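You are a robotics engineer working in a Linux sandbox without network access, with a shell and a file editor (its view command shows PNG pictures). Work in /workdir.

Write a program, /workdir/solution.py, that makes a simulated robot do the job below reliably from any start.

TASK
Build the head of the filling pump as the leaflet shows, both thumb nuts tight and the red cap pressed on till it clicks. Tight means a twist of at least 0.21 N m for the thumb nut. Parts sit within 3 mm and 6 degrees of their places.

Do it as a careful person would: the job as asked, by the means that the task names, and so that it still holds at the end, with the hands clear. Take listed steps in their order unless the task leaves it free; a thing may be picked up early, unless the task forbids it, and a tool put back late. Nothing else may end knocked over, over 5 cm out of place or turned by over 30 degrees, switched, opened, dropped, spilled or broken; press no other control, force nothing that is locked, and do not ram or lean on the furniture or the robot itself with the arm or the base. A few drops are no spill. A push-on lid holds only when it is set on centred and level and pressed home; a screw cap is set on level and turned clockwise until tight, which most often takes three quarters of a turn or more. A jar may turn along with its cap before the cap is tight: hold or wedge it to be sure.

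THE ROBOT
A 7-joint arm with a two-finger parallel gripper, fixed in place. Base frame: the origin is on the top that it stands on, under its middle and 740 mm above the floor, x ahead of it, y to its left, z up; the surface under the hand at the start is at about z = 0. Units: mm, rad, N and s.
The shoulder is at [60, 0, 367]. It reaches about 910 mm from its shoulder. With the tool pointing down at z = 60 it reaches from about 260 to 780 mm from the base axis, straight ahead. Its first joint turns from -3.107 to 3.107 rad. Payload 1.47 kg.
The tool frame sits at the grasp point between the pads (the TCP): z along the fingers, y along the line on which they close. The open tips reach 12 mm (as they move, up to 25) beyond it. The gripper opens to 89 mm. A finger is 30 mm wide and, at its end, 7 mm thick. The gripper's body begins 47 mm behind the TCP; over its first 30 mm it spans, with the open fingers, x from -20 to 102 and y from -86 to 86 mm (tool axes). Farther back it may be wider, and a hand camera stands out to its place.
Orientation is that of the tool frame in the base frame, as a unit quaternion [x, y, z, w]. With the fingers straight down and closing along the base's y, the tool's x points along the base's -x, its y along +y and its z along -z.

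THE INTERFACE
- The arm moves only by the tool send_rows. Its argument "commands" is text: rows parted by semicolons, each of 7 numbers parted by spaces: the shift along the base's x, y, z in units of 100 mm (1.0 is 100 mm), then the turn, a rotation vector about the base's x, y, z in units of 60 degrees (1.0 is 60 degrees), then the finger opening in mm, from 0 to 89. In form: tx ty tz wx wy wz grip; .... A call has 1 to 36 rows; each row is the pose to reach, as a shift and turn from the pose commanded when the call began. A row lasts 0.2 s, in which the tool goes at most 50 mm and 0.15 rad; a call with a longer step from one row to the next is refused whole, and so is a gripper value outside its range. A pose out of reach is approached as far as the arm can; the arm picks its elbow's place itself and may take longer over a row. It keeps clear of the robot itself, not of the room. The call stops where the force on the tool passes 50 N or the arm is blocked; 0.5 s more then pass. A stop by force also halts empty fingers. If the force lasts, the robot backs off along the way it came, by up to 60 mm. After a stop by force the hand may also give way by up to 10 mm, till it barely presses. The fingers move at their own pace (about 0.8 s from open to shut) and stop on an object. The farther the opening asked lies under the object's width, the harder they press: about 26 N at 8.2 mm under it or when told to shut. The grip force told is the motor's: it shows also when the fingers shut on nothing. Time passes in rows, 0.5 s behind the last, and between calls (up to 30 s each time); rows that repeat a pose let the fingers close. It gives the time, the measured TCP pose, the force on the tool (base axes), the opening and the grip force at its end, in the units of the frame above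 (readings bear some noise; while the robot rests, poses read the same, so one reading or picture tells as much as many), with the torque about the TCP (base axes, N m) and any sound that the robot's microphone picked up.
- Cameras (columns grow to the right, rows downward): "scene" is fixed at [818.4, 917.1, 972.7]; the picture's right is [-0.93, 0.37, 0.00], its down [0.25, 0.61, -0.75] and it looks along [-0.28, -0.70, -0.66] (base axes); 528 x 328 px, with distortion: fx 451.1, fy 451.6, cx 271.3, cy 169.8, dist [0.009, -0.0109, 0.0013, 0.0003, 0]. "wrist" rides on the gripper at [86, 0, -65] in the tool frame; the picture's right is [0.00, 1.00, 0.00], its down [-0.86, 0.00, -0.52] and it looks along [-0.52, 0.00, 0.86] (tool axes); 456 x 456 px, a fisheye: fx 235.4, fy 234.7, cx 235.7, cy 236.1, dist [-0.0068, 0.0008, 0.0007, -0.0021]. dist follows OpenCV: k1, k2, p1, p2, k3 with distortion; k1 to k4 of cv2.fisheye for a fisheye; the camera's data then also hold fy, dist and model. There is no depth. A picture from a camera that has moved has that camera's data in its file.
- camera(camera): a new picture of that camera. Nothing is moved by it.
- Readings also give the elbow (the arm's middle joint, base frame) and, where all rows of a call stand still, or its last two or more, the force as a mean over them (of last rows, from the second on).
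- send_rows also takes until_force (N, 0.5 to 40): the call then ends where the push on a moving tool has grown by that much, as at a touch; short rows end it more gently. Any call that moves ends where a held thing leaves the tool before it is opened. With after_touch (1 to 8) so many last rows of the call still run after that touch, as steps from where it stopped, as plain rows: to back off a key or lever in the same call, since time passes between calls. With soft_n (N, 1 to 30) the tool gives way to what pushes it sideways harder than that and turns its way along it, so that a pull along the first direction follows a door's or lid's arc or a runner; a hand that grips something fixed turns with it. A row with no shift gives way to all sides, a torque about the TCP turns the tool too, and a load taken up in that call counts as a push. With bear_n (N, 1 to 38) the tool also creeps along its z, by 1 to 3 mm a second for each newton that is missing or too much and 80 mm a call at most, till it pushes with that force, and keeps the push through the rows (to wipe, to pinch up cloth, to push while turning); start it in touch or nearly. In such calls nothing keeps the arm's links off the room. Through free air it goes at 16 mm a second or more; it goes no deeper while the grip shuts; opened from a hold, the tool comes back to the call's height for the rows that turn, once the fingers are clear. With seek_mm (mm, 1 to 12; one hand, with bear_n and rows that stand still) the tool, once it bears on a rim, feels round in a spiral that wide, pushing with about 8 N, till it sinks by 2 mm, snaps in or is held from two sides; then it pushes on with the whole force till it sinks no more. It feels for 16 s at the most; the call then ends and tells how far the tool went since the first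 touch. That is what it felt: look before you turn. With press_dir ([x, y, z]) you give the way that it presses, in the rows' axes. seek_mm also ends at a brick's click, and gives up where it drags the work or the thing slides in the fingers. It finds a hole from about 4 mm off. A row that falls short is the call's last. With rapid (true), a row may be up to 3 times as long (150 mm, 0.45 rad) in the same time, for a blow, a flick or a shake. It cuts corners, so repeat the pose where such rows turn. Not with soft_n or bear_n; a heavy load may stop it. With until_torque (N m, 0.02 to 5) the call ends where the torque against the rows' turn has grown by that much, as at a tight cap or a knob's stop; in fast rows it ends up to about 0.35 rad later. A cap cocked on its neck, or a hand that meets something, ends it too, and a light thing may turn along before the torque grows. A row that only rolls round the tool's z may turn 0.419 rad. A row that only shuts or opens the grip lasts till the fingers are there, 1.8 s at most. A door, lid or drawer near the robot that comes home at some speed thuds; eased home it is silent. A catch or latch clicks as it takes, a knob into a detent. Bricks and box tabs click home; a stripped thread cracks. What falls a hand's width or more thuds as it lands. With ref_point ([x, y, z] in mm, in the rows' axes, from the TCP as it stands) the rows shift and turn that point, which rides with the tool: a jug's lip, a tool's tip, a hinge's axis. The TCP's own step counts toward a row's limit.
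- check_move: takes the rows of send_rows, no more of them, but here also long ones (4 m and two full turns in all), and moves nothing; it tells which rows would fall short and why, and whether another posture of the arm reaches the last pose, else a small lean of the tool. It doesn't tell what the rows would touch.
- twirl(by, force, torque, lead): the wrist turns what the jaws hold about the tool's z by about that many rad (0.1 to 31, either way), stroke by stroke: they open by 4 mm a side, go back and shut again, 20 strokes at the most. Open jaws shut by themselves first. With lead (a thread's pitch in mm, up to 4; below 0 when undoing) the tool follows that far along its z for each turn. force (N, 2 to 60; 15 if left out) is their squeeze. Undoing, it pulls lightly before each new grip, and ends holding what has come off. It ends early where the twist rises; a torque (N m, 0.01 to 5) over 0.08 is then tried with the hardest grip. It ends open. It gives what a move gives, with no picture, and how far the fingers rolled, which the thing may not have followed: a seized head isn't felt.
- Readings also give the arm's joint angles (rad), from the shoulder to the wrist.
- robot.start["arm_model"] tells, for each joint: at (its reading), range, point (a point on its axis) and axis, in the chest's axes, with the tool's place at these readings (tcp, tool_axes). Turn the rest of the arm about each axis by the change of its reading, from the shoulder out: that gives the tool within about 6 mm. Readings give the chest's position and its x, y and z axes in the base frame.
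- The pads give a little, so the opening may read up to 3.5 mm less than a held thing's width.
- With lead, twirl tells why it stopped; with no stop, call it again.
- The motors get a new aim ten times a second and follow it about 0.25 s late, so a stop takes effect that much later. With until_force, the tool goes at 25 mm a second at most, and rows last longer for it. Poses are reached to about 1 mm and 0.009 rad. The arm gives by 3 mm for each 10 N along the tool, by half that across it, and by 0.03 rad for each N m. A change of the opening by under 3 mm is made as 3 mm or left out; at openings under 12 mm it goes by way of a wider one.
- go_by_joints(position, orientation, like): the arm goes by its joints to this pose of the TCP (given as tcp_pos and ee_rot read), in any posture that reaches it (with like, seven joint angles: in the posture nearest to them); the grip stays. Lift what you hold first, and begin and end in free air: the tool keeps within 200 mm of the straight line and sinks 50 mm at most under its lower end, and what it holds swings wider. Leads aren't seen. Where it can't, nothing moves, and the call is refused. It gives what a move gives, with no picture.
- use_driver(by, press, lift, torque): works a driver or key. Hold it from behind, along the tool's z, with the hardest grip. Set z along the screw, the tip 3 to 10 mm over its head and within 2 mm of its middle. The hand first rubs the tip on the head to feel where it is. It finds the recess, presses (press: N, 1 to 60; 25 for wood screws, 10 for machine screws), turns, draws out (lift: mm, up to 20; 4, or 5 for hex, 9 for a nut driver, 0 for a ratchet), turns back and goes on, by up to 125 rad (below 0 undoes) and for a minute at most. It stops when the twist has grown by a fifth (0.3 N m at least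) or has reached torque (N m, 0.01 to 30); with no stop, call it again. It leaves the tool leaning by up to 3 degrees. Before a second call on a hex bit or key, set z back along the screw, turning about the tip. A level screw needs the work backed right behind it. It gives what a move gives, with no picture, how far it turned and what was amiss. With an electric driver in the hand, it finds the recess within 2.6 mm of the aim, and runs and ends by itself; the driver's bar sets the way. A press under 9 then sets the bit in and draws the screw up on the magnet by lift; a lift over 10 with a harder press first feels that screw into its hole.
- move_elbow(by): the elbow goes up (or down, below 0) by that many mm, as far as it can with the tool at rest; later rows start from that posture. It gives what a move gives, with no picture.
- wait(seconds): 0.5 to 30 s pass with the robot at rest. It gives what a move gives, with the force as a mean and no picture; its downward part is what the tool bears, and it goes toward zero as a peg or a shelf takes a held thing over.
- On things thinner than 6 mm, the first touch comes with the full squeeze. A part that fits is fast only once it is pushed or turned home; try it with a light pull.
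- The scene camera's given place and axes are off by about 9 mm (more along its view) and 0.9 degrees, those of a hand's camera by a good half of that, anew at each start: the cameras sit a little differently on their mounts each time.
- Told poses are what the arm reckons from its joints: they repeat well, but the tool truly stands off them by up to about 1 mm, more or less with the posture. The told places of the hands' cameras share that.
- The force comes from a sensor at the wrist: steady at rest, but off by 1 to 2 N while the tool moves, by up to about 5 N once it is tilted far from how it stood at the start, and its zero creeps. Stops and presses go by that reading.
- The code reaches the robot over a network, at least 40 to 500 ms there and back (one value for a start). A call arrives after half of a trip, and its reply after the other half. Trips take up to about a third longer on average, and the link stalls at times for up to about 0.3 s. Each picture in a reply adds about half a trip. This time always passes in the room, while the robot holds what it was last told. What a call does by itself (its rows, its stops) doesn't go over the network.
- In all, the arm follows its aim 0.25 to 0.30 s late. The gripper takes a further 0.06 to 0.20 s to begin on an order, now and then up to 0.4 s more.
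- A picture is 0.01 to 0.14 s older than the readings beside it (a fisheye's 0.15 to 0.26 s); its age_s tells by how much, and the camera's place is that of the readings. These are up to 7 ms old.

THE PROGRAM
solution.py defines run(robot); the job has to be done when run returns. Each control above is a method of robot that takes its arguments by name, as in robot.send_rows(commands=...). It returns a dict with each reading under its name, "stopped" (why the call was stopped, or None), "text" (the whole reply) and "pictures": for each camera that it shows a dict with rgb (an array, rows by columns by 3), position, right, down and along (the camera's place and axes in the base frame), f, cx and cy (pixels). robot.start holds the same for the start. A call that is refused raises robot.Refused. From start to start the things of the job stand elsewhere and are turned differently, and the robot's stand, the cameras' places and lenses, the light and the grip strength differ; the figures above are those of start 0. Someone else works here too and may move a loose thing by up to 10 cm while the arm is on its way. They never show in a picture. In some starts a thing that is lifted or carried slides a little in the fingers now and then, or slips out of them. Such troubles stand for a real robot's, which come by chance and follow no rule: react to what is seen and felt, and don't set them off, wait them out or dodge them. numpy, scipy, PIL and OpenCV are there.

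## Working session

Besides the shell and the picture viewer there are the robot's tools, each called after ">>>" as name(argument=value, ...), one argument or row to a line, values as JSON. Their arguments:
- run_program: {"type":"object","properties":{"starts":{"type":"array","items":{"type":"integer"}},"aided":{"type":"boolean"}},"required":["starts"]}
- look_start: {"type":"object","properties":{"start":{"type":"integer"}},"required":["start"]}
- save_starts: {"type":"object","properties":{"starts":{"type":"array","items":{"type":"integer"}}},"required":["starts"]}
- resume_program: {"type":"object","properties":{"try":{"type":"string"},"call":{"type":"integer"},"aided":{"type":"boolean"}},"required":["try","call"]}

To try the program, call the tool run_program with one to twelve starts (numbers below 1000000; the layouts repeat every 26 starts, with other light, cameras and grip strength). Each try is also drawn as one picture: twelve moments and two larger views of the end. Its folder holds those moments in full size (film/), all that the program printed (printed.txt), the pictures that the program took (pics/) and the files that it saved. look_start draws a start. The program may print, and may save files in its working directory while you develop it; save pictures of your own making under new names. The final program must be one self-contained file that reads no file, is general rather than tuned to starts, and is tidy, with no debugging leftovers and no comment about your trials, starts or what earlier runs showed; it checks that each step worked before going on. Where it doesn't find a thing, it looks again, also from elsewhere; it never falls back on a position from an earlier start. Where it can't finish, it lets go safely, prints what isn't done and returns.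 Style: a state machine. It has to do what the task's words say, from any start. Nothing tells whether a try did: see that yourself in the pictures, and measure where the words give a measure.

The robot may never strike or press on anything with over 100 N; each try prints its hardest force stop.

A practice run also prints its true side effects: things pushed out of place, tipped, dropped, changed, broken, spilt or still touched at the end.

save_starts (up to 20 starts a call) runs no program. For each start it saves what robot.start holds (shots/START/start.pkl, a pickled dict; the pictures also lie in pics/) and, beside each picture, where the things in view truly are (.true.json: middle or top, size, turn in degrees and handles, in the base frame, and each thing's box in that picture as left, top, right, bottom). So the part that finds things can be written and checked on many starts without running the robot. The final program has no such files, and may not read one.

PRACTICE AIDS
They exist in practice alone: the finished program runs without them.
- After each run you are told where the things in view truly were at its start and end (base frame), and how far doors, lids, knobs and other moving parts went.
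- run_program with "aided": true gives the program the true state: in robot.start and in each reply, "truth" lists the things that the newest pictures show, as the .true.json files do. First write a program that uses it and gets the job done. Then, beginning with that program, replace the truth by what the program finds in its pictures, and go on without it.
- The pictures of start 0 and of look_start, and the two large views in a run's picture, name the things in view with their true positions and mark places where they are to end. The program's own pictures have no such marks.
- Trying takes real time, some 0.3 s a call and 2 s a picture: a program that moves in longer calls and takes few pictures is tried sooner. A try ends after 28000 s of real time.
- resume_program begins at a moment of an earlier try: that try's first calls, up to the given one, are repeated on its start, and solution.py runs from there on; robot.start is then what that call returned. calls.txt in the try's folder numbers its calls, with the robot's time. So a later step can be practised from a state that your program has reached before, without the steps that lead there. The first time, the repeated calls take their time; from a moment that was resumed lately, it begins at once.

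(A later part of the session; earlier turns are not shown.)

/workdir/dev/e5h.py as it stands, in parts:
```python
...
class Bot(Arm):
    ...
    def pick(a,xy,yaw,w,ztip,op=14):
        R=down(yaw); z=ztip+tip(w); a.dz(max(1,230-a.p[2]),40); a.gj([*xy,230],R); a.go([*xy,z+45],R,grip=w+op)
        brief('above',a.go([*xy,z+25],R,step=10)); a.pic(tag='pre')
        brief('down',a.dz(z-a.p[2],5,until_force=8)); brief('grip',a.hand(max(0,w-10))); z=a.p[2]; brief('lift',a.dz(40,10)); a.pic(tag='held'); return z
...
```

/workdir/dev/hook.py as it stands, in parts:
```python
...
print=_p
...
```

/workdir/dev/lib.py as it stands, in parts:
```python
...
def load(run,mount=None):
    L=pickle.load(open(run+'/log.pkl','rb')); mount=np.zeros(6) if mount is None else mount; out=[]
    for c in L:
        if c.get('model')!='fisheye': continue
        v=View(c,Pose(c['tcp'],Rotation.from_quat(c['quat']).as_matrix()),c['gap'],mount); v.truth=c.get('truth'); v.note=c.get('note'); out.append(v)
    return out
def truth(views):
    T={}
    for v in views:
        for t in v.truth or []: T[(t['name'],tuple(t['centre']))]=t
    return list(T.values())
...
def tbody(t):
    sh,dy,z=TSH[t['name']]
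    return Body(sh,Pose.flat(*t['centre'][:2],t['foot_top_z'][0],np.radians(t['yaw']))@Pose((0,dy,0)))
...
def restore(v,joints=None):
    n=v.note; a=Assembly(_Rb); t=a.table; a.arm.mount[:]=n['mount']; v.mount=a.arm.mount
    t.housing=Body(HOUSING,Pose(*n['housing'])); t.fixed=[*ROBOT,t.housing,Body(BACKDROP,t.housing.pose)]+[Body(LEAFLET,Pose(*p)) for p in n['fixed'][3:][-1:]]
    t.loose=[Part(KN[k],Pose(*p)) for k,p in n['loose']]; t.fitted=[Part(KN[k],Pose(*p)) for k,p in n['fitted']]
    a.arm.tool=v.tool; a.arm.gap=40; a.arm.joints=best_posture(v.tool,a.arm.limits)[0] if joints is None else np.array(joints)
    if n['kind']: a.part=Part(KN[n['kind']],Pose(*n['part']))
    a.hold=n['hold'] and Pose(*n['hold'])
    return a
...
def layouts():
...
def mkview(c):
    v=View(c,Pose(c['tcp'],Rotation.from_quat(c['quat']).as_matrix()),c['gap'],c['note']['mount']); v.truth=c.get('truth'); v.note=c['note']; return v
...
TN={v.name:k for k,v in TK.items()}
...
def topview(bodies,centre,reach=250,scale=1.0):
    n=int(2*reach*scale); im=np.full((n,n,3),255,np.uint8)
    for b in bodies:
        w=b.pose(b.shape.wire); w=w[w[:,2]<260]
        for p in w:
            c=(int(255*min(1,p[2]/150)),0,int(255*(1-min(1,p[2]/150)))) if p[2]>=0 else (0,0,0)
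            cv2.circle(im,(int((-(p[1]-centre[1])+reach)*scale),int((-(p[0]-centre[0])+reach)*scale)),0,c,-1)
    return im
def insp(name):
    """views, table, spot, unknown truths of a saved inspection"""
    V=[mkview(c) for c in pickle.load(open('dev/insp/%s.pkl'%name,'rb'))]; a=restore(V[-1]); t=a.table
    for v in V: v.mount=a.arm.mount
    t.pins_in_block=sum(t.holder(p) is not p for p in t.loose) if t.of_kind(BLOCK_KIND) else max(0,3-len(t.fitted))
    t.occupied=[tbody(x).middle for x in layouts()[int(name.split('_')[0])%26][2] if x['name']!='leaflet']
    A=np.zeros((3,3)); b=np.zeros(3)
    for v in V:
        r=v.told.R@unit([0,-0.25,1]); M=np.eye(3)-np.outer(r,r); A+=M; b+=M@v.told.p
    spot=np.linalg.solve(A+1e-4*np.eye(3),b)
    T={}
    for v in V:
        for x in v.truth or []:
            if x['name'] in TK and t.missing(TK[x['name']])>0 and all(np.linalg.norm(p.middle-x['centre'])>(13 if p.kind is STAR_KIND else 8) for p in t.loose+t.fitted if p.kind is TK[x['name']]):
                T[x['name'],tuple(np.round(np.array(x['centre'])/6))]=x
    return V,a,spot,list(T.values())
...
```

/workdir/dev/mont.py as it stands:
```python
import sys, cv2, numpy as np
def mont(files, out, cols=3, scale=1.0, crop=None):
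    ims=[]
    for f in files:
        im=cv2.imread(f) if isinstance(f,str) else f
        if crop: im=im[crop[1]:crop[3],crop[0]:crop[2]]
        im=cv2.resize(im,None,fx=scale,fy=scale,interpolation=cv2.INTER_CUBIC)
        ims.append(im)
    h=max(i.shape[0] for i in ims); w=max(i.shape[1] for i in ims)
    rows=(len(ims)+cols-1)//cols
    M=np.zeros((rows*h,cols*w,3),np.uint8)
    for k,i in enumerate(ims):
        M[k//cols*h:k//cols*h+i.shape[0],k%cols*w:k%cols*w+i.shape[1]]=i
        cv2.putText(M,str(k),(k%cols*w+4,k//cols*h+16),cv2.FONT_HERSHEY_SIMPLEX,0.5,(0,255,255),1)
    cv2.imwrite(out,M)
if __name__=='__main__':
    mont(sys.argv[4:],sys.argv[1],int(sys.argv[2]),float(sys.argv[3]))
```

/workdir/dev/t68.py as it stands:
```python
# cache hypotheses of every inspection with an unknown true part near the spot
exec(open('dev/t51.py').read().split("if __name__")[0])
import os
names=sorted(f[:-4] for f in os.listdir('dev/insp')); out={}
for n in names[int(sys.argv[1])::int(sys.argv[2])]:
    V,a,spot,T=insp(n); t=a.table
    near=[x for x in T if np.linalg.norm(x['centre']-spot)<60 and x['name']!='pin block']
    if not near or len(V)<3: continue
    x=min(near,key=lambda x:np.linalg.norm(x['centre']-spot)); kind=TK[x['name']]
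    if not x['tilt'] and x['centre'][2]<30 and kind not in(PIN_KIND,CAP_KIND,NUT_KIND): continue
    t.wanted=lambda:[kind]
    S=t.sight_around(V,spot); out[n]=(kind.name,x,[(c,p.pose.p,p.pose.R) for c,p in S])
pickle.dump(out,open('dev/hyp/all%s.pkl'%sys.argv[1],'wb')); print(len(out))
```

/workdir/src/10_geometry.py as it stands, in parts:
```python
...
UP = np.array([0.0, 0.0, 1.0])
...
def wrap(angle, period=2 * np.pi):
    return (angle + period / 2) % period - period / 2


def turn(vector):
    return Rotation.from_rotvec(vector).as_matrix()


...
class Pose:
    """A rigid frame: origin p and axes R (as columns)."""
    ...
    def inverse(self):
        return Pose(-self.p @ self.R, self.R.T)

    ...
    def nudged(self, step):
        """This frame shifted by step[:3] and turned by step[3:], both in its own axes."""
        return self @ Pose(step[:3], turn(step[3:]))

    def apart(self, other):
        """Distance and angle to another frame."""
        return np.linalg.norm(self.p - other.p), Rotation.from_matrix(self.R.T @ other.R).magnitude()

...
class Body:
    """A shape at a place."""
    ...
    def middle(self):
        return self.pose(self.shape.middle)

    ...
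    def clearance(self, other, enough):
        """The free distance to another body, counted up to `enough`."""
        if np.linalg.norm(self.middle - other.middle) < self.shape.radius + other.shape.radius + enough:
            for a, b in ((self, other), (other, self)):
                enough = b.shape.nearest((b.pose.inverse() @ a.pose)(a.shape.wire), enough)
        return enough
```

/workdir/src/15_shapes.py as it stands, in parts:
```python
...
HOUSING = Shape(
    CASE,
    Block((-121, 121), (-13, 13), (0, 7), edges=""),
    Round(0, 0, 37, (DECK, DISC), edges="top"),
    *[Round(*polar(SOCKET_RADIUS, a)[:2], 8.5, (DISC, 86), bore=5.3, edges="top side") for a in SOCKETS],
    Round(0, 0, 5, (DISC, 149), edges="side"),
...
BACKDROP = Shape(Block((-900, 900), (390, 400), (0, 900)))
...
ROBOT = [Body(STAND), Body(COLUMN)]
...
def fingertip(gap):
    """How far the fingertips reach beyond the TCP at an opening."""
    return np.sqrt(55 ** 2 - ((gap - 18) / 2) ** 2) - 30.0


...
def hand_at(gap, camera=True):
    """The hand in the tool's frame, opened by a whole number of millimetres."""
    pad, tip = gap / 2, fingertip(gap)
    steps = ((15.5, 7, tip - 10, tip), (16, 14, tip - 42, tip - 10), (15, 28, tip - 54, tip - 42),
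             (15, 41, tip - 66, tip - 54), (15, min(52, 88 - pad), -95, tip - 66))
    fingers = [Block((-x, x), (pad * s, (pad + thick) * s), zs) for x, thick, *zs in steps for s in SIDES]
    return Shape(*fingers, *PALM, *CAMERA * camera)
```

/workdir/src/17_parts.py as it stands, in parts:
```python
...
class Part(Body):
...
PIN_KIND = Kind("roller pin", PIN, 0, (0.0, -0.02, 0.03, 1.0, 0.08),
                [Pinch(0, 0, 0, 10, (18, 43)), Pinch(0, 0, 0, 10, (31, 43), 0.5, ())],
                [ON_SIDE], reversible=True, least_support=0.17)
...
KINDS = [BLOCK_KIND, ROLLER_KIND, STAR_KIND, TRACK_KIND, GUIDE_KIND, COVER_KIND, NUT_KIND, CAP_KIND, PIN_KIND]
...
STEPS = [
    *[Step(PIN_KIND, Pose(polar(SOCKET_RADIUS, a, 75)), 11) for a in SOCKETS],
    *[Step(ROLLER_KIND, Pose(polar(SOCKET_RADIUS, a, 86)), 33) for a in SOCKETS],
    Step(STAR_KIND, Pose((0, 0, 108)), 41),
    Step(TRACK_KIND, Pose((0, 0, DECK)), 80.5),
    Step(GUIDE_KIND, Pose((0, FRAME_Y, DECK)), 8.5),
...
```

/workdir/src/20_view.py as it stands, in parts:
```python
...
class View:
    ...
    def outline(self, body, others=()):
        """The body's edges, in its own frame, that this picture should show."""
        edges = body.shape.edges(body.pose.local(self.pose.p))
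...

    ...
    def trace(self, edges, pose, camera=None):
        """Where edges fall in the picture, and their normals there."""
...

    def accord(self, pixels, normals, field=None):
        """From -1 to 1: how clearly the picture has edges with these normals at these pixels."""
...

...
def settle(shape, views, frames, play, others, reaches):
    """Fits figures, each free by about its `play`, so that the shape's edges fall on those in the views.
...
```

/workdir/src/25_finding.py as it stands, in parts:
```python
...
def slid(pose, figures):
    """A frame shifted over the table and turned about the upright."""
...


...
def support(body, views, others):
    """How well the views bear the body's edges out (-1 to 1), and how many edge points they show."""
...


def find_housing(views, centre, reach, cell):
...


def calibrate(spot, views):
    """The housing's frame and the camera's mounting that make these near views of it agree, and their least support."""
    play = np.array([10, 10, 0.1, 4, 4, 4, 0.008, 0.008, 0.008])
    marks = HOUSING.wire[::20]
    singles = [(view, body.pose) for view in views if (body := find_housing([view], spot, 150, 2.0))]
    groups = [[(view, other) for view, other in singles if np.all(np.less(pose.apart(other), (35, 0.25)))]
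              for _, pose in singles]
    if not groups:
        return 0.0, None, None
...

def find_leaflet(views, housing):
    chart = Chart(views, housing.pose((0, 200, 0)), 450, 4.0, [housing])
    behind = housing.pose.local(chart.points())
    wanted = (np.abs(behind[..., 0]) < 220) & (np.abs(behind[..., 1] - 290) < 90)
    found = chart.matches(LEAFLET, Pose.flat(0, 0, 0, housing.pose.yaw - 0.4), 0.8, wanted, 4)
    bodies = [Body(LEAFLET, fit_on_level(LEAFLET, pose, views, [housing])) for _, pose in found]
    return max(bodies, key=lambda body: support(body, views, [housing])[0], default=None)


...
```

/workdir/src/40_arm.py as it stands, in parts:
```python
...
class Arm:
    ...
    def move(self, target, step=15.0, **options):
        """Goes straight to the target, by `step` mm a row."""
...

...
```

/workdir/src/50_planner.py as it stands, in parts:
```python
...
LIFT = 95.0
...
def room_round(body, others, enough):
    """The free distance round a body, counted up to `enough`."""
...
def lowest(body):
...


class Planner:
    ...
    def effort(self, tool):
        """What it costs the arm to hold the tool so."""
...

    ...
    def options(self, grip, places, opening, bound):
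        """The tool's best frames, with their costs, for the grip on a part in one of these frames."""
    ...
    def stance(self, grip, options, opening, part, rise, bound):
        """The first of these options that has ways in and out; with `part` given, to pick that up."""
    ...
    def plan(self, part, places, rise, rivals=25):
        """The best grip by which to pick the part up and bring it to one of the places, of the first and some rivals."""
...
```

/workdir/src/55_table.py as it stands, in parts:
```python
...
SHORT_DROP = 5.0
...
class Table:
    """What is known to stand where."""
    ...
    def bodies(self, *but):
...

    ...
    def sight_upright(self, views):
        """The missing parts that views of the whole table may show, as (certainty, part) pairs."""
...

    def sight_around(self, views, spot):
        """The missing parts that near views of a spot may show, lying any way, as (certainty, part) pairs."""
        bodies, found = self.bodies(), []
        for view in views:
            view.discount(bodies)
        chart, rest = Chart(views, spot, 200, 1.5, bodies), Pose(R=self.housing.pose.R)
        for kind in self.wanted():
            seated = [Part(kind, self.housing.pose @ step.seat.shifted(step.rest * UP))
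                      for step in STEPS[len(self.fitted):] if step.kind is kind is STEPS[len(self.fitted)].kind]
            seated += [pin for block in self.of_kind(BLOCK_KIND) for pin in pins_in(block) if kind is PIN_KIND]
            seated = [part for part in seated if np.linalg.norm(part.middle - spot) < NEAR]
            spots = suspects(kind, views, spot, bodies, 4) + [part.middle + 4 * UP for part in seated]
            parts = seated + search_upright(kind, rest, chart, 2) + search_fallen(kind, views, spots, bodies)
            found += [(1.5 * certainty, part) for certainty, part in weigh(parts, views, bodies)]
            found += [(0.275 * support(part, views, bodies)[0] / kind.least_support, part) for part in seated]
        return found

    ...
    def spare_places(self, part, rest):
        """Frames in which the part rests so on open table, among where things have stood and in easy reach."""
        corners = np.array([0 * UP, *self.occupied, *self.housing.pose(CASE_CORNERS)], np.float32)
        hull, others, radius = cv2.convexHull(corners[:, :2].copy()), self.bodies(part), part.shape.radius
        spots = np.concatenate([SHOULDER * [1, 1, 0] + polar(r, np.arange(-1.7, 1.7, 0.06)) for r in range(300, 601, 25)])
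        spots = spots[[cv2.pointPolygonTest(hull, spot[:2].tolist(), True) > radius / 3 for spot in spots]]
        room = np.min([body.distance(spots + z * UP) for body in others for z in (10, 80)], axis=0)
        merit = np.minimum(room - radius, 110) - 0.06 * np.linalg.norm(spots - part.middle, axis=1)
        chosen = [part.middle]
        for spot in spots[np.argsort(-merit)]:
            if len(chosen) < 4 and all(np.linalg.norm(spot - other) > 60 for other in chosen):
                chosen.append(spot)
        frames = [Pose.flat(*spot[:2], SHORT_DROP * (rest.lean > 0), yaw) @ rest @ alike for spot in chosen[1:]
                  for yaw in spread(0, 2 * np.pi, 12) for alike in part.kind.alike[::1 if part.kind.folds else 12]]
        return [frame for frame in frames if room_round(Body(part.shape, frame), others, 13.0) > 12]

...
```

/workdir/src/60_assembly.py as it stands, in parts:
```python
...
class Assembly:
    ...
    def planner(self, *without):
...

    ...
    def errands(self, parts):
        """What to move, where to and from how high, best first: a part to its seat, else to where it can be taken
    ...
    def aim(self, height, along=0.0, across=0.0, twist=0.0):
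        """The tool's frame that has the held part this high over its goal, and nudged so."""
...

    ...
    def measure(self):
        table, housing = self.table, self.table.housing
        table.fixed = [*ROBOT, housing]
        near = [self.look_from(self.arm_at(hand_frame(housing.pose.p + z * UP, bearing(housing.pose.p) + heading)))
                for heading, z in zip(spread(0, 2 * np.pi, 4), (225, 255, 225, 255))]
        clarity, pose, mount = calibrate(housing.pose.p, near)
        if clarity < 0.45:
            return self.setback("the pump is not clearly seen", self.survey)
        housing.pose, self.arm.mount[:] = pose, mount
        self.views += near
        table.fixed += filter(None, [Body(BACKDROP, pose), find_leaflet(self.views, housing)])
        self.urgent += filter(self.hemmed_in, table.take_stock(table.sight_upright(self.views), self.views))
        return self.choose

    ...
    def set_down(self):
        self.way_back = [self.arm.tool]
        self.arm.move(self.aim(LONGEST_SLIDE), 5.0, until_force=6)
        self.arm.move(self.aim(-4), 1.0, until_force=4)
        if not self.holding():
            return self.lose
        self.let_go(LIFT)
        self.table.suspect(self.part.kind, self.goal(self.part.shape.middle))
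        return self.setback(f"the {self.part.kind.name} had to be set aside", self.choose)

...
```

```bash
cd /workdir && export OMP_NUM_THREADS=1 && pkill -f t68.py; python - <<'EOF'
s=open('src/25_finding.py').read()
a=s.index('def calibrate'); b=s.index('def find_leaflet')
s=s[:a]+'''def calibrate(spot, near, far):
    """The least support of the near views, and the housing's frame and camera's mounting that make all views agree."""
    play = np.array([10, 10, 0.1, 4, 4, 4, 0.008, 0.008, 0.008])
    marks = HOUSING.wire[::20]
    singles = [(view, body.pose) for view in near if (body := find_housing([view], spot, 150, 2.0))]
    groups = [[(view, other) for view, other in singles if np.all(np.less(pose.apart(other), (35, 0.25)))]
              for _, pose in singles]
    if not groups:
        return 0.0, None, None
    group = max(groups, key=len)
    targets = [(view, view.pixels(pose(marks), view.told)) for view, pose in group]

    def frames(figures, view):
        return slid(group[0][1], figures), view.told.nudged(figures[3:])

    def misfit(figures, depth):
        misses = [3 * figures / play, [100 * (figures[5] - depth)]]
        for view, pixels in targets:
            pose, camera = frames(figures, view)
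            misses.append(0.2 * (view.pixels(pose(marks), camera) - pixels).ravel())
        return np.concatenate(misses)

    def refined(figures, views):
        for reaches in ((5, 4, 3, 3), (3, 2, 2, 1.5)):
            figures = figures + settle(HOUSING, views, lambda f, view: frames(figures + f, view), play, ROBOT, reaches)
        return figures

    def clarity(figures):
        housing = Body(HOUSING, slid(group[0][1], figures))
        return min(view.accord(*view.trace(view.outline(housing), *frames(figures, view))).mean() for view in near)

    rough = [optimize.least_squares(misfit, depth * np.eye(9)[5], x_scale=play, loss="soft_l1", args=[depth]).x
             for depth in range(-21, 22, 7)]
    best = refined(max((refined(figures, near) for figures in rough), key=clarity), near + far)
    return clarity(best), slid(group[0][1], best), best[3:]


'''+s[b:]
open('src/25_finding.py','w').write(s)
s=open('src/60_assembly.py').read()
s=s.replace("calibrate(housing.pose.p, near)","calibrate(housing.pose.p, near, self.views)")
s=s.replace("self.arm.move(self.aim(-4), 1.0, until_force=4)","self.arm.move(self.aim(-SHORT_DROP - 3), 1.0, until_force=4)")
open('src/60_assembly.py','w').write(s)
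s=open('src/55_table.py').read()
s=s.replace("SHORT_DROP * (rest.lean > 0), yaw)","SHORT_DROP, yaw)")
open('src/55_table.py','w').write(s)
EOF
cat > dev/t73.py <<'EOF'
# whole start-up (calibrate + survey) on logged runs; saves the new calibration
exec(open('dev/lib.py').read())
import os
for run in sys.argv[1:]:
    L=[c for c in pickle.load(open(run+'/log.pkl','rb'))]; k=next(i for i,c in enumerate(L) if c['note']['state'] not in('survey','measure'))
    n=L[k]['note']; V=[mkview(c) for c in L[:k]]; mount=np.zeros(6); t0=time.time()
    for v in V: v.mount=mount
    cl,pose,m=calibrate(n['housing'][0]+[3,-3,0],V[-4:],V[:-4]); mount[:]=m; t1=time.time()
    pickle.dump((m,pose.p,pose.R),open('dev/hyp/mount%s.pkl'%run.split('start')[1],'wb'))
    T=truth(V); t=Table(); t.housing=H=Body(HOUSING,pose); t.fixed=[*ROBOT,H,Body(BACKDROP,H.pose)]+[b for b in [find_leaflet(V,H)] if b]
    S=t.sight_upright(V); out=[]
    for kind in KINDS[:-1]:
        f=[(b,p) for b,p in S if p.kind is kind]
        tr=[tbody(x).middle for x in T if x['name']==TN[kind.name]]
        g=[max([b for b,p in f if np.linalg.norm(p.middle-m)<6],default=-1) for m in tr]
        bad=max([b for b,p in f if all(np.linalg.norm(p.middle-m)>25 for m in tr) and room_round(p,t.bodies(),1.0)>-2.5],default=0)
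        out.append('%s %.2f/%.2f'%(kind.name.split()[-1],min(g,default=9),bad))
    lf=[x for x in T if x['name']=='leaflet']
    print(run[5:],'cl %.2f yaw %.1f'%(cl,1000*wrap(pose.yaw,np.pi/4)),' '.join(out),'leaf %s'%(len(t.fixed)>4 and lf and round(np.linalg.norm(t.fixed[4].middle-lf[0]['centre']))),'%.0f+%.0fs'%(t1-t0,time.time()-t1),flush=True)
EOF
(timeout 570 python dev/t73.py runs/018_start* > /tmp/a.txt 2>&1 & timeout 570 python dev/t73.py runs/017_start* > /tmp/b.txt 2>&1; wait); cat /tmp/a.txt /tmp/b.txt
```

```text
018_start116 cl 0.64 yaw -2.0 block 0.54/0.24 roller 0.35/0.16 star 0.50/0.15 track 0.66/0.08 guide 0.35/0.01 cover 0.37/0.07 nut 0.30/0.20 cap 0.61/0.00 leaf 4 7+23s
018_start117 cl 0.70 yaw -0.5 block 0.54/0.14 roller 0.55/0.19 star -1.00/0.12 track 0.60/0.12 guide 0.37/0.05 cover 0.44/0.01 nut 0.28/0.23 cap 0.66/0.02 leaf 1 9+29s
018_start118 cl 0.68 yaw -1.4 block 0.55/0.16 roller 0.56/0.10 star 0.54/0.12 track 0.64/0.11 guide 0.42/-0.00 cover 0.38/0.01 nut -1.00/0.22 cap 0.45/0.06 leaf 7 11+23s
018_start119 cl 0.70 yaw -1.1 block 0.53/0.23 roller 0.44/0.12 star -1.00/0.09 track 0.53/0.10 guide 0.41/0.00 cover 0.42/0.00 nut 0.38/0.15 cap 0.67/0.01 leaf 3 6+19s
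018_start120 cl 0.69 yaw -0.6 block 0.53/0.17 roller 0.53/0.18 star -1.00/0.11 track 0.62/0.06 guide 0.36/-0.01 cover 0.41/0.01 nut 0.33/0.17 cap 0.64/0.06 leaf 8 8+22s
018_start121 cl 0.70 yaw 0.4 block 0.50/0.26 roller 0.58/0.20 star -1.00/0.12 track 0.66/0.11 guide 0.37/0.03 cover 0.36/0.08 nut 0.40/0.23 cap 0.65/0.02 leaf 5 8+19s
018_start122 cl 0.72 yaw -0.2 block 0.57/0.14 roller 0.62/0.15 star 0.49/0.16 track 0.65/0.06 guide 0.41/0.04 cover 0.43/0.03 nut 0.38/0.27 cap 0.64/0.02 leaf 4 8+24s
018_start123 cl 0.68 yaw 0.7 block 0.58/0.19 roller 0.55/0.20 star -1.00/0.12 track 0.62/0.02 guide 0.39/0.00 cover 0.41/0.02 nut 0.36/0.15 cap 0.57/0.05 leaf 3 10+22s
018_start124 cl 0.65 yaw -0.5 block 0.55/0.19 roller 0.51/0.20 star 0.51/0.13 track 0.64/0.11 guide 0.40/-0.05 cover 0.41/0.11 nut 0.29/0.20 cap 0.64/0.07 leaf 4 8+18s
018_start125 cl 0.63 yaw -2.7 block 0.56/0.26 roller 0.40/0.16 star -1.00/0.15 track 0.50/0.14 guide 0.39/0.01 cover 0.41/0.02 nut 0.31/0.25 cap 0.44/0.04 leaf 3 9+21s
018_start126 cl 0.64 yaw 0.0 block 0.50/0.22 roller 0.45/0.17 star -1.00/0.09 track 0.59/0.07 guide 0.36/0.03 cover 0.36/0.09 nut 0.25/0.18 cap 0.63/0.04 leaf 6 9+18s
018_start127 cl 0.72 yaw 0.3 block 0.52/0.10 roller 0.59/0.14 star 0.55/0.13 track 0.65/0.14 guide 0.40/0.05 cover 0.44/0.09 nut 0.30/0.26 cap 0.53/0.03 leaf 1 8+24s
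017_start104 cl 0.69 yaw -1.4 block 0.49/0.24 roller 0.19/0.18 star 0.34/0.12 track 0.54/0.10 guide 0.34/0.00 cover 0.38/0.07 nut -1.00/0.22 cap 0.63/0.01 leaf 8 7+25s
017_start105 cl 0.70 yaw -0.4 block 0.55/0.18 roller 0.44/0.17 star -1.00/0.04 track 0.68/0.05 guide 0.44/0.00 cover 0.45/0.01 nut 0.40/0.18 cap 0.64/-0.00 leaf 9 10+26s
017_start106 cl 0.69 yaw -0.7 block 0.54/0.22 roller 0.51/0.15 star -1.00/0.11 track 0.67/0.05 guide 0.41/0.03 cover 0.45/0.07 nut 0.33/0.20 cap 0.66/0.04 leaf 1 7+23s
017_start107 cl 0.69 yaw -3.7 block 0.57/0.05 roller 0.26/0.19 star 0.40/0.12 track 0.61/0.16 guide 0.36/-0.05 cover 0.37/0.02 nut 0.36/0.38 cap 0.61/0.05 leaf 5 7+20s
017_start108 cl 0.62 yaw 1.7 block 0.52/0.18 roller 0.38/0.18 star 0.39/0.11 track 0.47/0.07 guide 0.36/0.01 cover 0.30/0.00 nut 0.21/0.27 cap 0.59/0.04 leaf 5 8+21s
017_start109 cl 0.67 yaw -1.9 block 0.50/0.24 roller 0.52/0.15 star -1.00/0.08 track 0.56/0.10 guide 0.33/0.03 cover 0.41/0.08 nut 0.24/0.24 cap 0.52/0.01 leaf 1 9+32s
017_start110 cl 0.65 yaw -2.6 block 0.45/0.18 roller 0.32/0.13 star -1.00/0.13 track 0.63/0.05 guide 0.34/0.03 cover 0.33/0.02 nut 0.25/0.26 cap 0.56/0.00 leaf 1 8+24s
017_start111 cl 0.65 yaw -2.1 block 0.50/0.18 roller 0.44/0.16 star 0.48/0.14 track 0.63/0.10 guide 0.34/0.05 cover 0.32/0.08 nut 0.33/0.15 cap 0.63/0.02 leaf 6 7+23s
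017_start112 cl 0.67 yaw -0.9 block 0.55/0.23 roller 0.35/0.16 star 0.47/0.09 track 0.62/0.04 guide 0.33/0.02 cover 0.41/0.03 nut 0.27/0.20 cap 0.63/0.01 leaf 2 7+24s
017_start113 cl 0.71 yaw 0.1 block 0.53/0.13 roller 0.55/0.25 star 0.43/0.10 track 0.63/0.10 guide 0.34/0.04 cover 0.44/0.03 nut 0.47/0.28 cap 0.55/0.03 leaf 4 8+24s
017_start114 cl 0.67 yaw 1.0 block 0.57/0.24 roller 0.30/0.17 star -1.00/0.14 track 0.61/0.15 guide 0.40/0.00 cover 0.41/0.09 nut 0.25/0.19 cap 0.63/0.02 leaf 3 7+22s
017_start115 cl 0.69 yaw 0.6 block 0.51/0.21 roller 0.35/0.21 star -1.00/0.13 track 0.59/0.14 guide 0.41/0.04 cover 0.45/0.00 nut 0.46/0.16 cap 0.61/0.01 leaf 4 9+23s
```

```bash
cd /workdir && export OMP_NUM_THREADS=1 && python - <<'EOF'
s=open('dev/lib.py').read()
s=s.replace("""    for v in V: v.mount=a.arm.mount
    t.pins_in_block""","""    for v in V: v.mount=a.arm.mount
    import os; f='dev/hyp/mount%s.pkl'%name.split('_')[0]
    if os.path.exists(f) and int(name.split('_')[0])<128:
        m,p,R=pickle.load(open(f,'rb')); a.arm.mount[:]=m; ch=Pose(p,R)@t.housing.pose.inverse()
        if ch.apart(Pose())[1]<0.1:
            for b in [t.housing]+t.fitted: b.pose=ch@b.pose
    t.pins_in_block""")
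open('dev/lib.py','w').write(s)
s=open('src/55_table.py').read()
s=s.replace("(0.275 * support(part, views, bodies)[0] / kind.least_support, part)","(0.41 * support(part, views, bodies)[0] / kind.least_support, part)")
open('src/55_table.py','w').write(s)
EOF
nohup python dev/t68.py 0 2 > /tmp/a.txt 2>&1 &
cd /workdir; OMP_NUM_THREADS=1 nohup python dev/t68.py 1 2 > /tmp/b.txt 2>&1 &
cd /workdir; sed -n '/DROP roller pin carry/,/DROP roller carry/p' runs/018_start123/trace.txt | cut -c1-200 | grep -v "pic \|== choose\|== inspect\|soft_" | head -90
```

```text
107  249    DROP roller pin carry [407 161 145]
111  254 == lose 1 tcp [405 162 194]
113  258 Setback: the roller pin slipped out
122  272    spot [406 162 81] sight r pin 0.54 [423 188 75] l90 off (1, 0) | r pin 0.47 [421 189 75] l90 off (2, 0) | r pin 0.00 [490 -30 22] l0 off (235, 90)
122  272    truth ('r pin', (423.0, 189.0, 75.0), 90)
122  272    add roller pin [423 188 75] zaxis [-0.5 -0.9 0.0] b 0.37
122  272 == approach 1 tcp [440 170 179]
122  272    roller pin [422.5 188.3 74.8] cost 3.26 tilt 42 tips [0.0 -4.1 31.5] w 10 ways 1 1 q [0.62 0.65 -0.04 1.58 -0.11 1.63 2.58]
125  285    follow roller pin True [-0.1 1.0 0.0] s 0.56
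126  290 == grasp 1 tcp [439 210 89]
127  290    follow roller pin False [0.0 0.0 0.0] s -0.05
128  293 Setback: the roller pin has gone
137  312    spot [422 189 75] sight r pin 0.48 [413 153 75] l90 off (2, 0)
137  312    truth ('r pin', (415.0, 154.0, 75.0), 90)
137  312    add roller pin [413 153 75] zaxis [-0.5 -0.9 0.0] b 0.32
137  312 == approach 1 tcp [414 223 173]
137  312    roller pin [413.2 152.8 74.8] cost 5.01 tilt 10 tips [0.0 0.0 30.8] w 10 ways 1 1 q [0.60 0.06 -0.13 2.36 -0.12 0.86 -0.54]
140  322    follow roller pin True [0.4 -0.7 0.0] s 0.67
141  327 == grasp 1 tcp [420 164 99]
142  327    follow roller pin True [0.5 -0.4 0.0] s 0.63
146  332    send_rows  [419.0 163.5 152.5] F [0.3 0.0 -0.2] T [0.010 0.050 -0.020] gap 0.0 19.1 stopped in row 6: the held thing left the tool; the commande   
146  332 == carry 1 tcp [419 164 152]
146  332 == lose 1 tcp [419 164 152]
148  336 Setback: the roller pin slipped out
160  358    spot [414 152 80] sight r pin 0.39 [418 161 75] l90 off (1, 0) | r pin 0.39 [418 161 75] l90 off (1, 0) | r pin 0.00 [490 -31 22] l0 off (212, 90)
160  358    truth ('r pin', (419.0, 161.0, 75.0), 90)
160  358    add roller pin [418 161 75] zaxis [-0.5 -0.8 0.0] b 0.26
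160  358    cpu 9
160  358 == approach 1 tcp [405 186 178]
160  358    roller pin [417.6 160.8 74.9] cost 4.94 tilt 10 tips [0.0 0.0 30.8] w 10 ways 1 1 q [0.42 0.09 0.06 2.32 -0.12 0.88 -0.43]
163  369    follow roller pin True [-0.2 -0.6 0.0] s 0.69
164  374 == grasp 1 tcp [424 171 100]
165  374    follow roller pin True [0.4 -0.7 0.0] s 0.55
169  380 == carry 1 tcp [425 171 194]
171  386 == insert 1 tcp [464 46 216]
176  397 == release 1 tcp [464 46 108]
176  397    ended off goal (housing axes) roller pin [0.05 0.58 -1.64] ang 0.2 toolx [-0.2 0.0 1.0]
178  401 == verify 1 tcp [464 46 184]
179  401    seat 1 views h 0.0 ('true', '[1.3 0.9 0.0]', 0)
179  401 Setback: no way to take the roller pin
190  423    spot [351 218 5] sight r pin 0.59 [353 219 5] l90 off (1, 0) | r pin 0.44 [357 223 5] l90 off (4, 0) | r pin 0.39 [352 221 8] l64 off (4, 26)
190  423    truth ('r pin', (354.0, 220.0, 5.0), 90)
190  423    add roller pin [353 219 5] zaxis [-0.8 -0.6 0.0] b 0.39
190  423    cpu 10
190  423 Setback: no way to take the roller pin
202  454    spot [353 219 5] sight r pin 0.48 [353 219 5] l90 off (2, 0) | r pin 0.44 [353 219 5] l90 off (2, 0) | r pin 0.43 [354 217 5] l90 off (3, 0)
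202  454    truth ('r pin', (354.0, 220.0, 5.0), 90)
202  454    add roller pin [359 222 3] zaxis [0.6 0.7 0.4] b 0.25
202  454    cpu 9
202  454 == approach 2 tcp [354 218 109]
202  454    roller pin [358.7 221.8 3.4] cost 3.49 tilt 44 tips [-0.0 8.6 27.6] w 10 ways 1 2 q [1.23 0.77 -0.60 1.77 0.21 1.49 2.80]
205  470    follow pin block False [0.0 0.0 0.0] s 0.13
205  470    follow roller pin True [-1.1 1.6 0.0] s 0.38
205  470 Setback: things are not where they were
208  476    follow roller pin True [1.1 -0.8 -0.0] s 0.54
210  479    follow roller pin True [-0.1 1.4 0.0] s 0.19
213  484    follow roller pin True [-4.1 -2.1 -0.0] s 0.19
215  487    follow roller pin True [0.4 1.6 -0.0] s 0.32
215  487    spot [290 266 8] sight block 0.93 [294 262 8] l0 off (2, 0) | block 0.93 [294 262 8] l0 off (2, 0)
215  487    truth ('block', (296.0, 264.0, 8.0), 0)
215  487    add pin block [294 262 8] zaxis [0.0 0.0 1.0] b 0.62
215  487 == approach 2 tcp [324 275 106]
215  487    roller pin [354.9 223.5 3.4] cost 3.60 tilt 4 tips [-0.0 4.0 33.0] w 10 ways 1 1 q [0.71 0.17 -0.04 2.51 -0.07 0.53 -0.13]
218  496    follow roller pin True [1.2 0.1 0.0] s 0.32
219  502 == grasp 2 tcp [364 234 30]
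220  502    follow roller pin True [-1.2 -1.2 -0.0] s 0.55
225  510 Setback: the fingers missed the roller pin
233  521    follow tube guide False [0.0 0.0 0.0] s 0.18
235  524    spot [355 222 3] sight guide 0.54 [233 126 21] l0 off (3, 0) | guide 0.54 [233 126 21] l0 off (3, 0) | r pin 0.54 [351 223 5] l90 off (1, 0)
235  524    truth ('r pin', (351.0, 224.0, 5.0), 90) ('guide', (233.0, 129.0, 21.0), 0)
235  524    add roller pin [351 223 5] zaxis [-0.7 -0.8 0.0] b 0.36
235  524    cpu 14
244  547    spot [231 124 12] sight guide 0.75 [232 128 21] l0 off (1, 0) | guide 0.75 [232 128 21] l0 off (2, 0) | guide 0.47 [232 128 21] l180 off (1, 180)
244  547    truth ('guide', (233.0, 129.0, 21.0), 0)
244  547    add tube guide [232 128 21] zaxis [0.0 0.0 1.0] b 0.50
244  547    cpu 14
244  547 == approach 2 tcp [241 157 110]
244  547    roller pin [349.9 224.0 4.7] cost 8.18 tilt 10 tips [0.0 0.0 34.8] w 10 ways 1 1 q [0.72 0.22 -0.04 2.41 -0.03 0.68 -0.14]
247  564    follow roller pin True [0.1 -1.2 -0.0] s 0.61
248  569 == grasp 2 tcp [362 235 30]
249  569    follow roller pin True [-0.2 -0.0 0.0] s 0.66
253  575 == carry 2 tcp [361 236 124]
257  584 == insert 2 tcp [420 123 220]
264  598 == release 2 tcp [420 124 112]
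264  598    ended off goal (housing axes) roller pin [-0.46 0.75 -2.00] ang 0.5 toolx [0.1 -0.1 1.0]
266  601 == verify 2 tcp [420 124 185]
267  601    seat 1 views h -0.0 ('true', '[1.4 1.3 0.0]', 180)
267  601 == approach 3 tcp [420 124 185]
267  601    roller [255.3 -27.9 11.0] cost 1.86 tilt 0 tips [-0.0 6.0 4.5] w 26 ways 3 3 q [0.13 -0.28 -0.35 3.04 -0.26 0.38 0.03]
273  618    follow roller True [-1.8 0.9 0.0] s 0.77
```

```bash
cd /workdir && export OMP_NUM_THREADS=1 && grep -n -A3 "^190 .*add" runs/018_start123/trace.txt | head -3; grep -n "pic" runs/018_start123/trace.txt | sed -n '58,66p' | tr '\n' ' '; cat > dev/t74.py <<'EOF'
exec(open('dev/lib.py').read())
L=pickle.load(open('runs/018_start123/log.pkl','rb'))
i=[k for k,c in enumerate(L) if c['note']['call']<179][-1]+1
v=mkview(L[i]); a=restore(v); t=a.table; print(len(t.fitted),[(p.kind.name,p.middle.round()) for p in t.loose])
t.occupied=[tbody(x).middle for x in layouts()[123%26][2] if x['name']!='leaflet']
p=Part(PIN_KIND,Pose((353,219,5),turn(UP*(np.arctan2(-0.6,-0.8)))@turn([0,np.pi/2,0]))@Pose((0,0,-22))); t.loose.append(p)
t.fitted+= [Part(PIN_KIND,t.housing.pose@STEPS[1].seat)]*(len(t.fitted)<2)
for part,places,rise in a.errands([p]):
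    t0=time.time(); pl=places and a.planner(part).plan(part,places,rise)
    print(part.kind.name,len(places),np.degrees(places[0].lean),pl and (pl.cost,np.degrees(np.pi-pl.pick.tool.lean)),time.time()-t0)
cv2.imwrite('v/a.png',topview(t.bodies(),p.middle,200,2.0))
EOF
python dev/t74.py
```

```text
181:190  423    add roller pin [353 219 5] zaxis [-0.8 -0.6 0.0] b 0.39
182-190  423    cpu 10
183-190  423 == choose 2 tcp [361 252 104]
189:199  448   pic 57 190:202  454   pic 58 198:205  470   pic 59 204:208  476   pic 60 206:210  479   pic 61 208:213  484   pic 62 210:215  487   pic 63 218:218  496   pic 64 221:220  502   pic 65 1 [('pin block', array([293., 261.,   8.])), ('roller', array([254., -33.,  11.])), ('roller', array([ 422., -122.,   11.])), ('curved track', array([ 536., -198.,   29.])), ('roller', array([179., 391.,  11.])), ('red cap', array([ 620., -327.,   10.])), ('rotor star', array([115., 346.,   9.])), ('thumb nut', array([489., -53.,   8.])), ('tube guide', array([231., 124.,  21.])), ('cover', array([666., -90.,  10.])), ('thumb nut', array([ 739., -278.,    8.])), ('roller pin', array([351., 218.,   5.]))]
roller pin 48 8.537736462515939e-07 None 1.8678863048553467
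roller pin 144 0.0 None 1.5172388553619385
roller pin 144 89.99999999999999 None 2.056591033935547
```

```bash
cd /workdir && export OMP_NUM_THREADS=1 && cat >> dev/t74.py <<'EOF'
t.loose=[q for q in t.loose if q.kind is not PIN_KIND or q is p]
print([(b.kind.name,round(p.clearance(b,50),1)) for b in t.loose if p.clearance(b,50)<50])
for part,places,rise in a.errands([p]):
    t0=time.time(); pl=places and a.planner(part).plan(part,places,rise)
    print(part.kind.name,len(places),np.degrees(places[0].lean),pl and (pl.cost,np.degrees(np.pi-pl.pick.tool.lean)),time.time()-t0)
P=a.planner(p); starts=[p.pose@x for x in PIN_KIND.alike]; n=0
for g in PIN_KIND.grips:
  for op in (22,16):
    o=P.options(g,starts,op,12)
    if o:
        st=P.stance(g,o,op,p,LIFT,12); n+=1
        if n<25: print('%.0f'%np.degrees(np.pi-g.tool.lean),g.tool((0,0,fingertip(10))),op,'%.2f'%g.cost,'%.2f'%o[0][0],st and st.cost)
print(n)
EOF
python dev/t74.py | tail -32; cat /tmp/a.txt /tmp/b.txt
```

```text
1 [('pin block', array([293., 261.,   8.])), ('roller', array([254., -33.,  11.])), ('roller', array([ 422., -122.,   11.])), ('curved track', array([ 536., -198.,   29.])), ('roller', array([179., 391.,  11.])), ('red cap', array([ 620., -327.,   10.])), ('rotor star', array([115., 346.,   9.])), ('thumb nut', array([489., -53.,   8.])), ('tube guide', array([231., 124.,  21.])), ('cover', array([666., -90.,  10.])), ('thumb nut', array([ 739., -278.,    8.])), ('roller pin', array([351., 218.,   5.]))]
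roller pin 48 8.537736462515939e-07 None 2.429511547088623
roller pin 144 0.0 None 2.10304594039917
roller pin 144 89.99999999999999 None 2.8460400104522705
[('pin block', np.float64(3.9)), ('roller pin', np.float64(-1.0))]
roller pin 48 8.537736462515939e-07 None 2.644120454788208
roller pin 144 0.0 None 2.0058517456054688
roller pin 144 89.99999999999999 None 2.2809159755706787
0
```

```bash
cd /workdir && export OMP_NUM_THREADS=1 && cat >> dev/t74.py <<'EOF'
for g in PIN_KIND.grips:
    if abs(np.pi-g.tool.lean-np.pi/2)<0.2 and g.tool((0,0,fingertip(10)))[2]>30:
        for s in starts:
            tool=s@g.tool
            if np.pi-tool.lean<0.2: print(g.tool((0,0,fingertip(10))),tool.p,'head %.1f %.1f'%(lowest(Body(hand_at(10),tool)),lowest(Body(hand_at(22),tool))),[(getattr(getattr(b,'kind',0),'name',i),round(Body(hand_at(22),tool).clearance(b,12),1)) for i,b in enumerate(P.bodies) if Body(hand_at(22),tool).clearance(b,12)<12],P.effort(tool))
EOF
python dev/t74.py | tail -22 | cut -c1-180
```

```text
[ 0.   -0.9  34.77] [339.33 208.75  28.58] head 1.4 1.3 [(2, np.float64(-1.9)), ('pin block', np.float64(-7.3))] 0.0365695610492273
[ 0.   -0.9  34.77] [366.67 229.25  28.58] head 1.4 1.3 [(2, np.float64(-3.2)), ('pin block', np.float64(7.1))] 0.24933786927737248
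[ 0.    0.   30.77] [342.53 211.15  29.48] head 2.3 2.2 [(2, np.float64(-1.8)), ('pin block', np.float64(-6.4))] 0.1934635776090104
[ 0.    0.   30.77] [363.47 226.85  29.48] head 2.3 2.2 [(2, np.float64(-2.7)), ('pin block', np.float64(3.1))] 0.0365885366069073
[ 0.    0.   30.77] [342.53 211.15  29.48] head 2.3 2.2 [(2, np.float64(-1.8)), ('pin block', np.float64(-6.4))] 0.03656924308452704
[ 0.    0.   30.77] [363.47 226.85  29.48] head 2.3 2.2 [(2, np.float64(-2.7)), ('pin block', np.float64(3.1))] 0.2474899432452116
[-0.    0.9  37.27] [337.33 207.25  28.58] head 1.4 1.3 [(2, np.float64(-1.7)), ('pin block', np.float64(-7.3))] 0.1945590189877462
[-0.    0.9  37.27] [368.67 230.75  28.58] head 1.4 1.3 [(2, np.float64(-2.8)), ('pin block', np.float64(9.5))] 0.03658922898287078
[ 0.   -0.9  37.27] [337.33 207.25  28.58] head 1.4 1.3 [(2, np.float64(-1.7)), ('pin block', np.float64(-7.3))] 0.0365695610492273
[ 0.   -0.9  37.27] [368.67 230.75  28.58] head 1.4 1.3 [(2, np.float64(-2.8)), ('pin block', np.float64(9.5))] 0.24933786927737248
[-0.    1.6  41.77] [333.73 204.55  27.87] head 0.7 0.6 [(2, np.float64(-1.7)), ('pin block', np.float64(-7.1))] 0.1945590189877462
[-0.    1.6  41.77] [372.27 233.45  27.87] head 0.7 0.6 [(2, np.float64(-3.3))] 0.03658922898287078
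[ 0.   -1.6  41.77] [333.73 204.55  27.87] head 0.7 0.6 [(2, np.float64(-1.7)), ('pin block', np.float64(-7.1))] 0.0365695610492273
[ 0.   -1.6  41.77] [372.27 233.45  27.87] head 0.7 0.6 [(2, np.float64(-3.3))] 0.24933786927737248
[ 0.    0.   34.77] [339.33 208.75  29.48] head 2.3 2.2 [(2, np.float64(-1.7)), ('pin block', np.float64(-6.4))] 0.1945590189877462
[ 0.    0.   34.77] [366.67 229.25  29.48] head 2.3 2.2 [(2, np.float64(-2.3)), ('pin block', np.float64(7.1))] 0.03658922898287078
[ 0.    0.   34.77] [339.33 208.75  29.48] head 2.3 2.2 [(2, np.float64(-1.7)), ('pin block', np.float64(-6.4))] 0.0365695610492273
[ 0.    0.   34.77] [366.67 229.25  29.48] head 2.3 2.2 [(2, np.float64(-2.3)), ('pin block', np.float64(7.1))] 0.24933786927737248
[ 0.   -0.9  30.77] [342.53 211.15  30.37] head 3.2 3.1 [(2, np.float64(-1.5)), ('pin block', np.float64(-5.6))] 0.19322565793280705
[ 0.   -0.9  30.77] [363.47 226.85  30.37] head 3.2 3.1 [(2, np.float64(-1.8)), ('pin block', np.float64(3.1))] 0.03658912018148624
[-0.    0.9  30.77] [342.53 211.15  30.37] head 3.2 3.1 [(2, np.float64(-1.5)), ('pin block', np.float64(-5.6))] 0.036569170111443706
[-0.    0.9  30.77] [363.47 226.85  30.37] head 3.2 3.1 [(2, np.float64(-1.8)), ('pin block', np.float64(3.1))] 0.2490126332138136
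```

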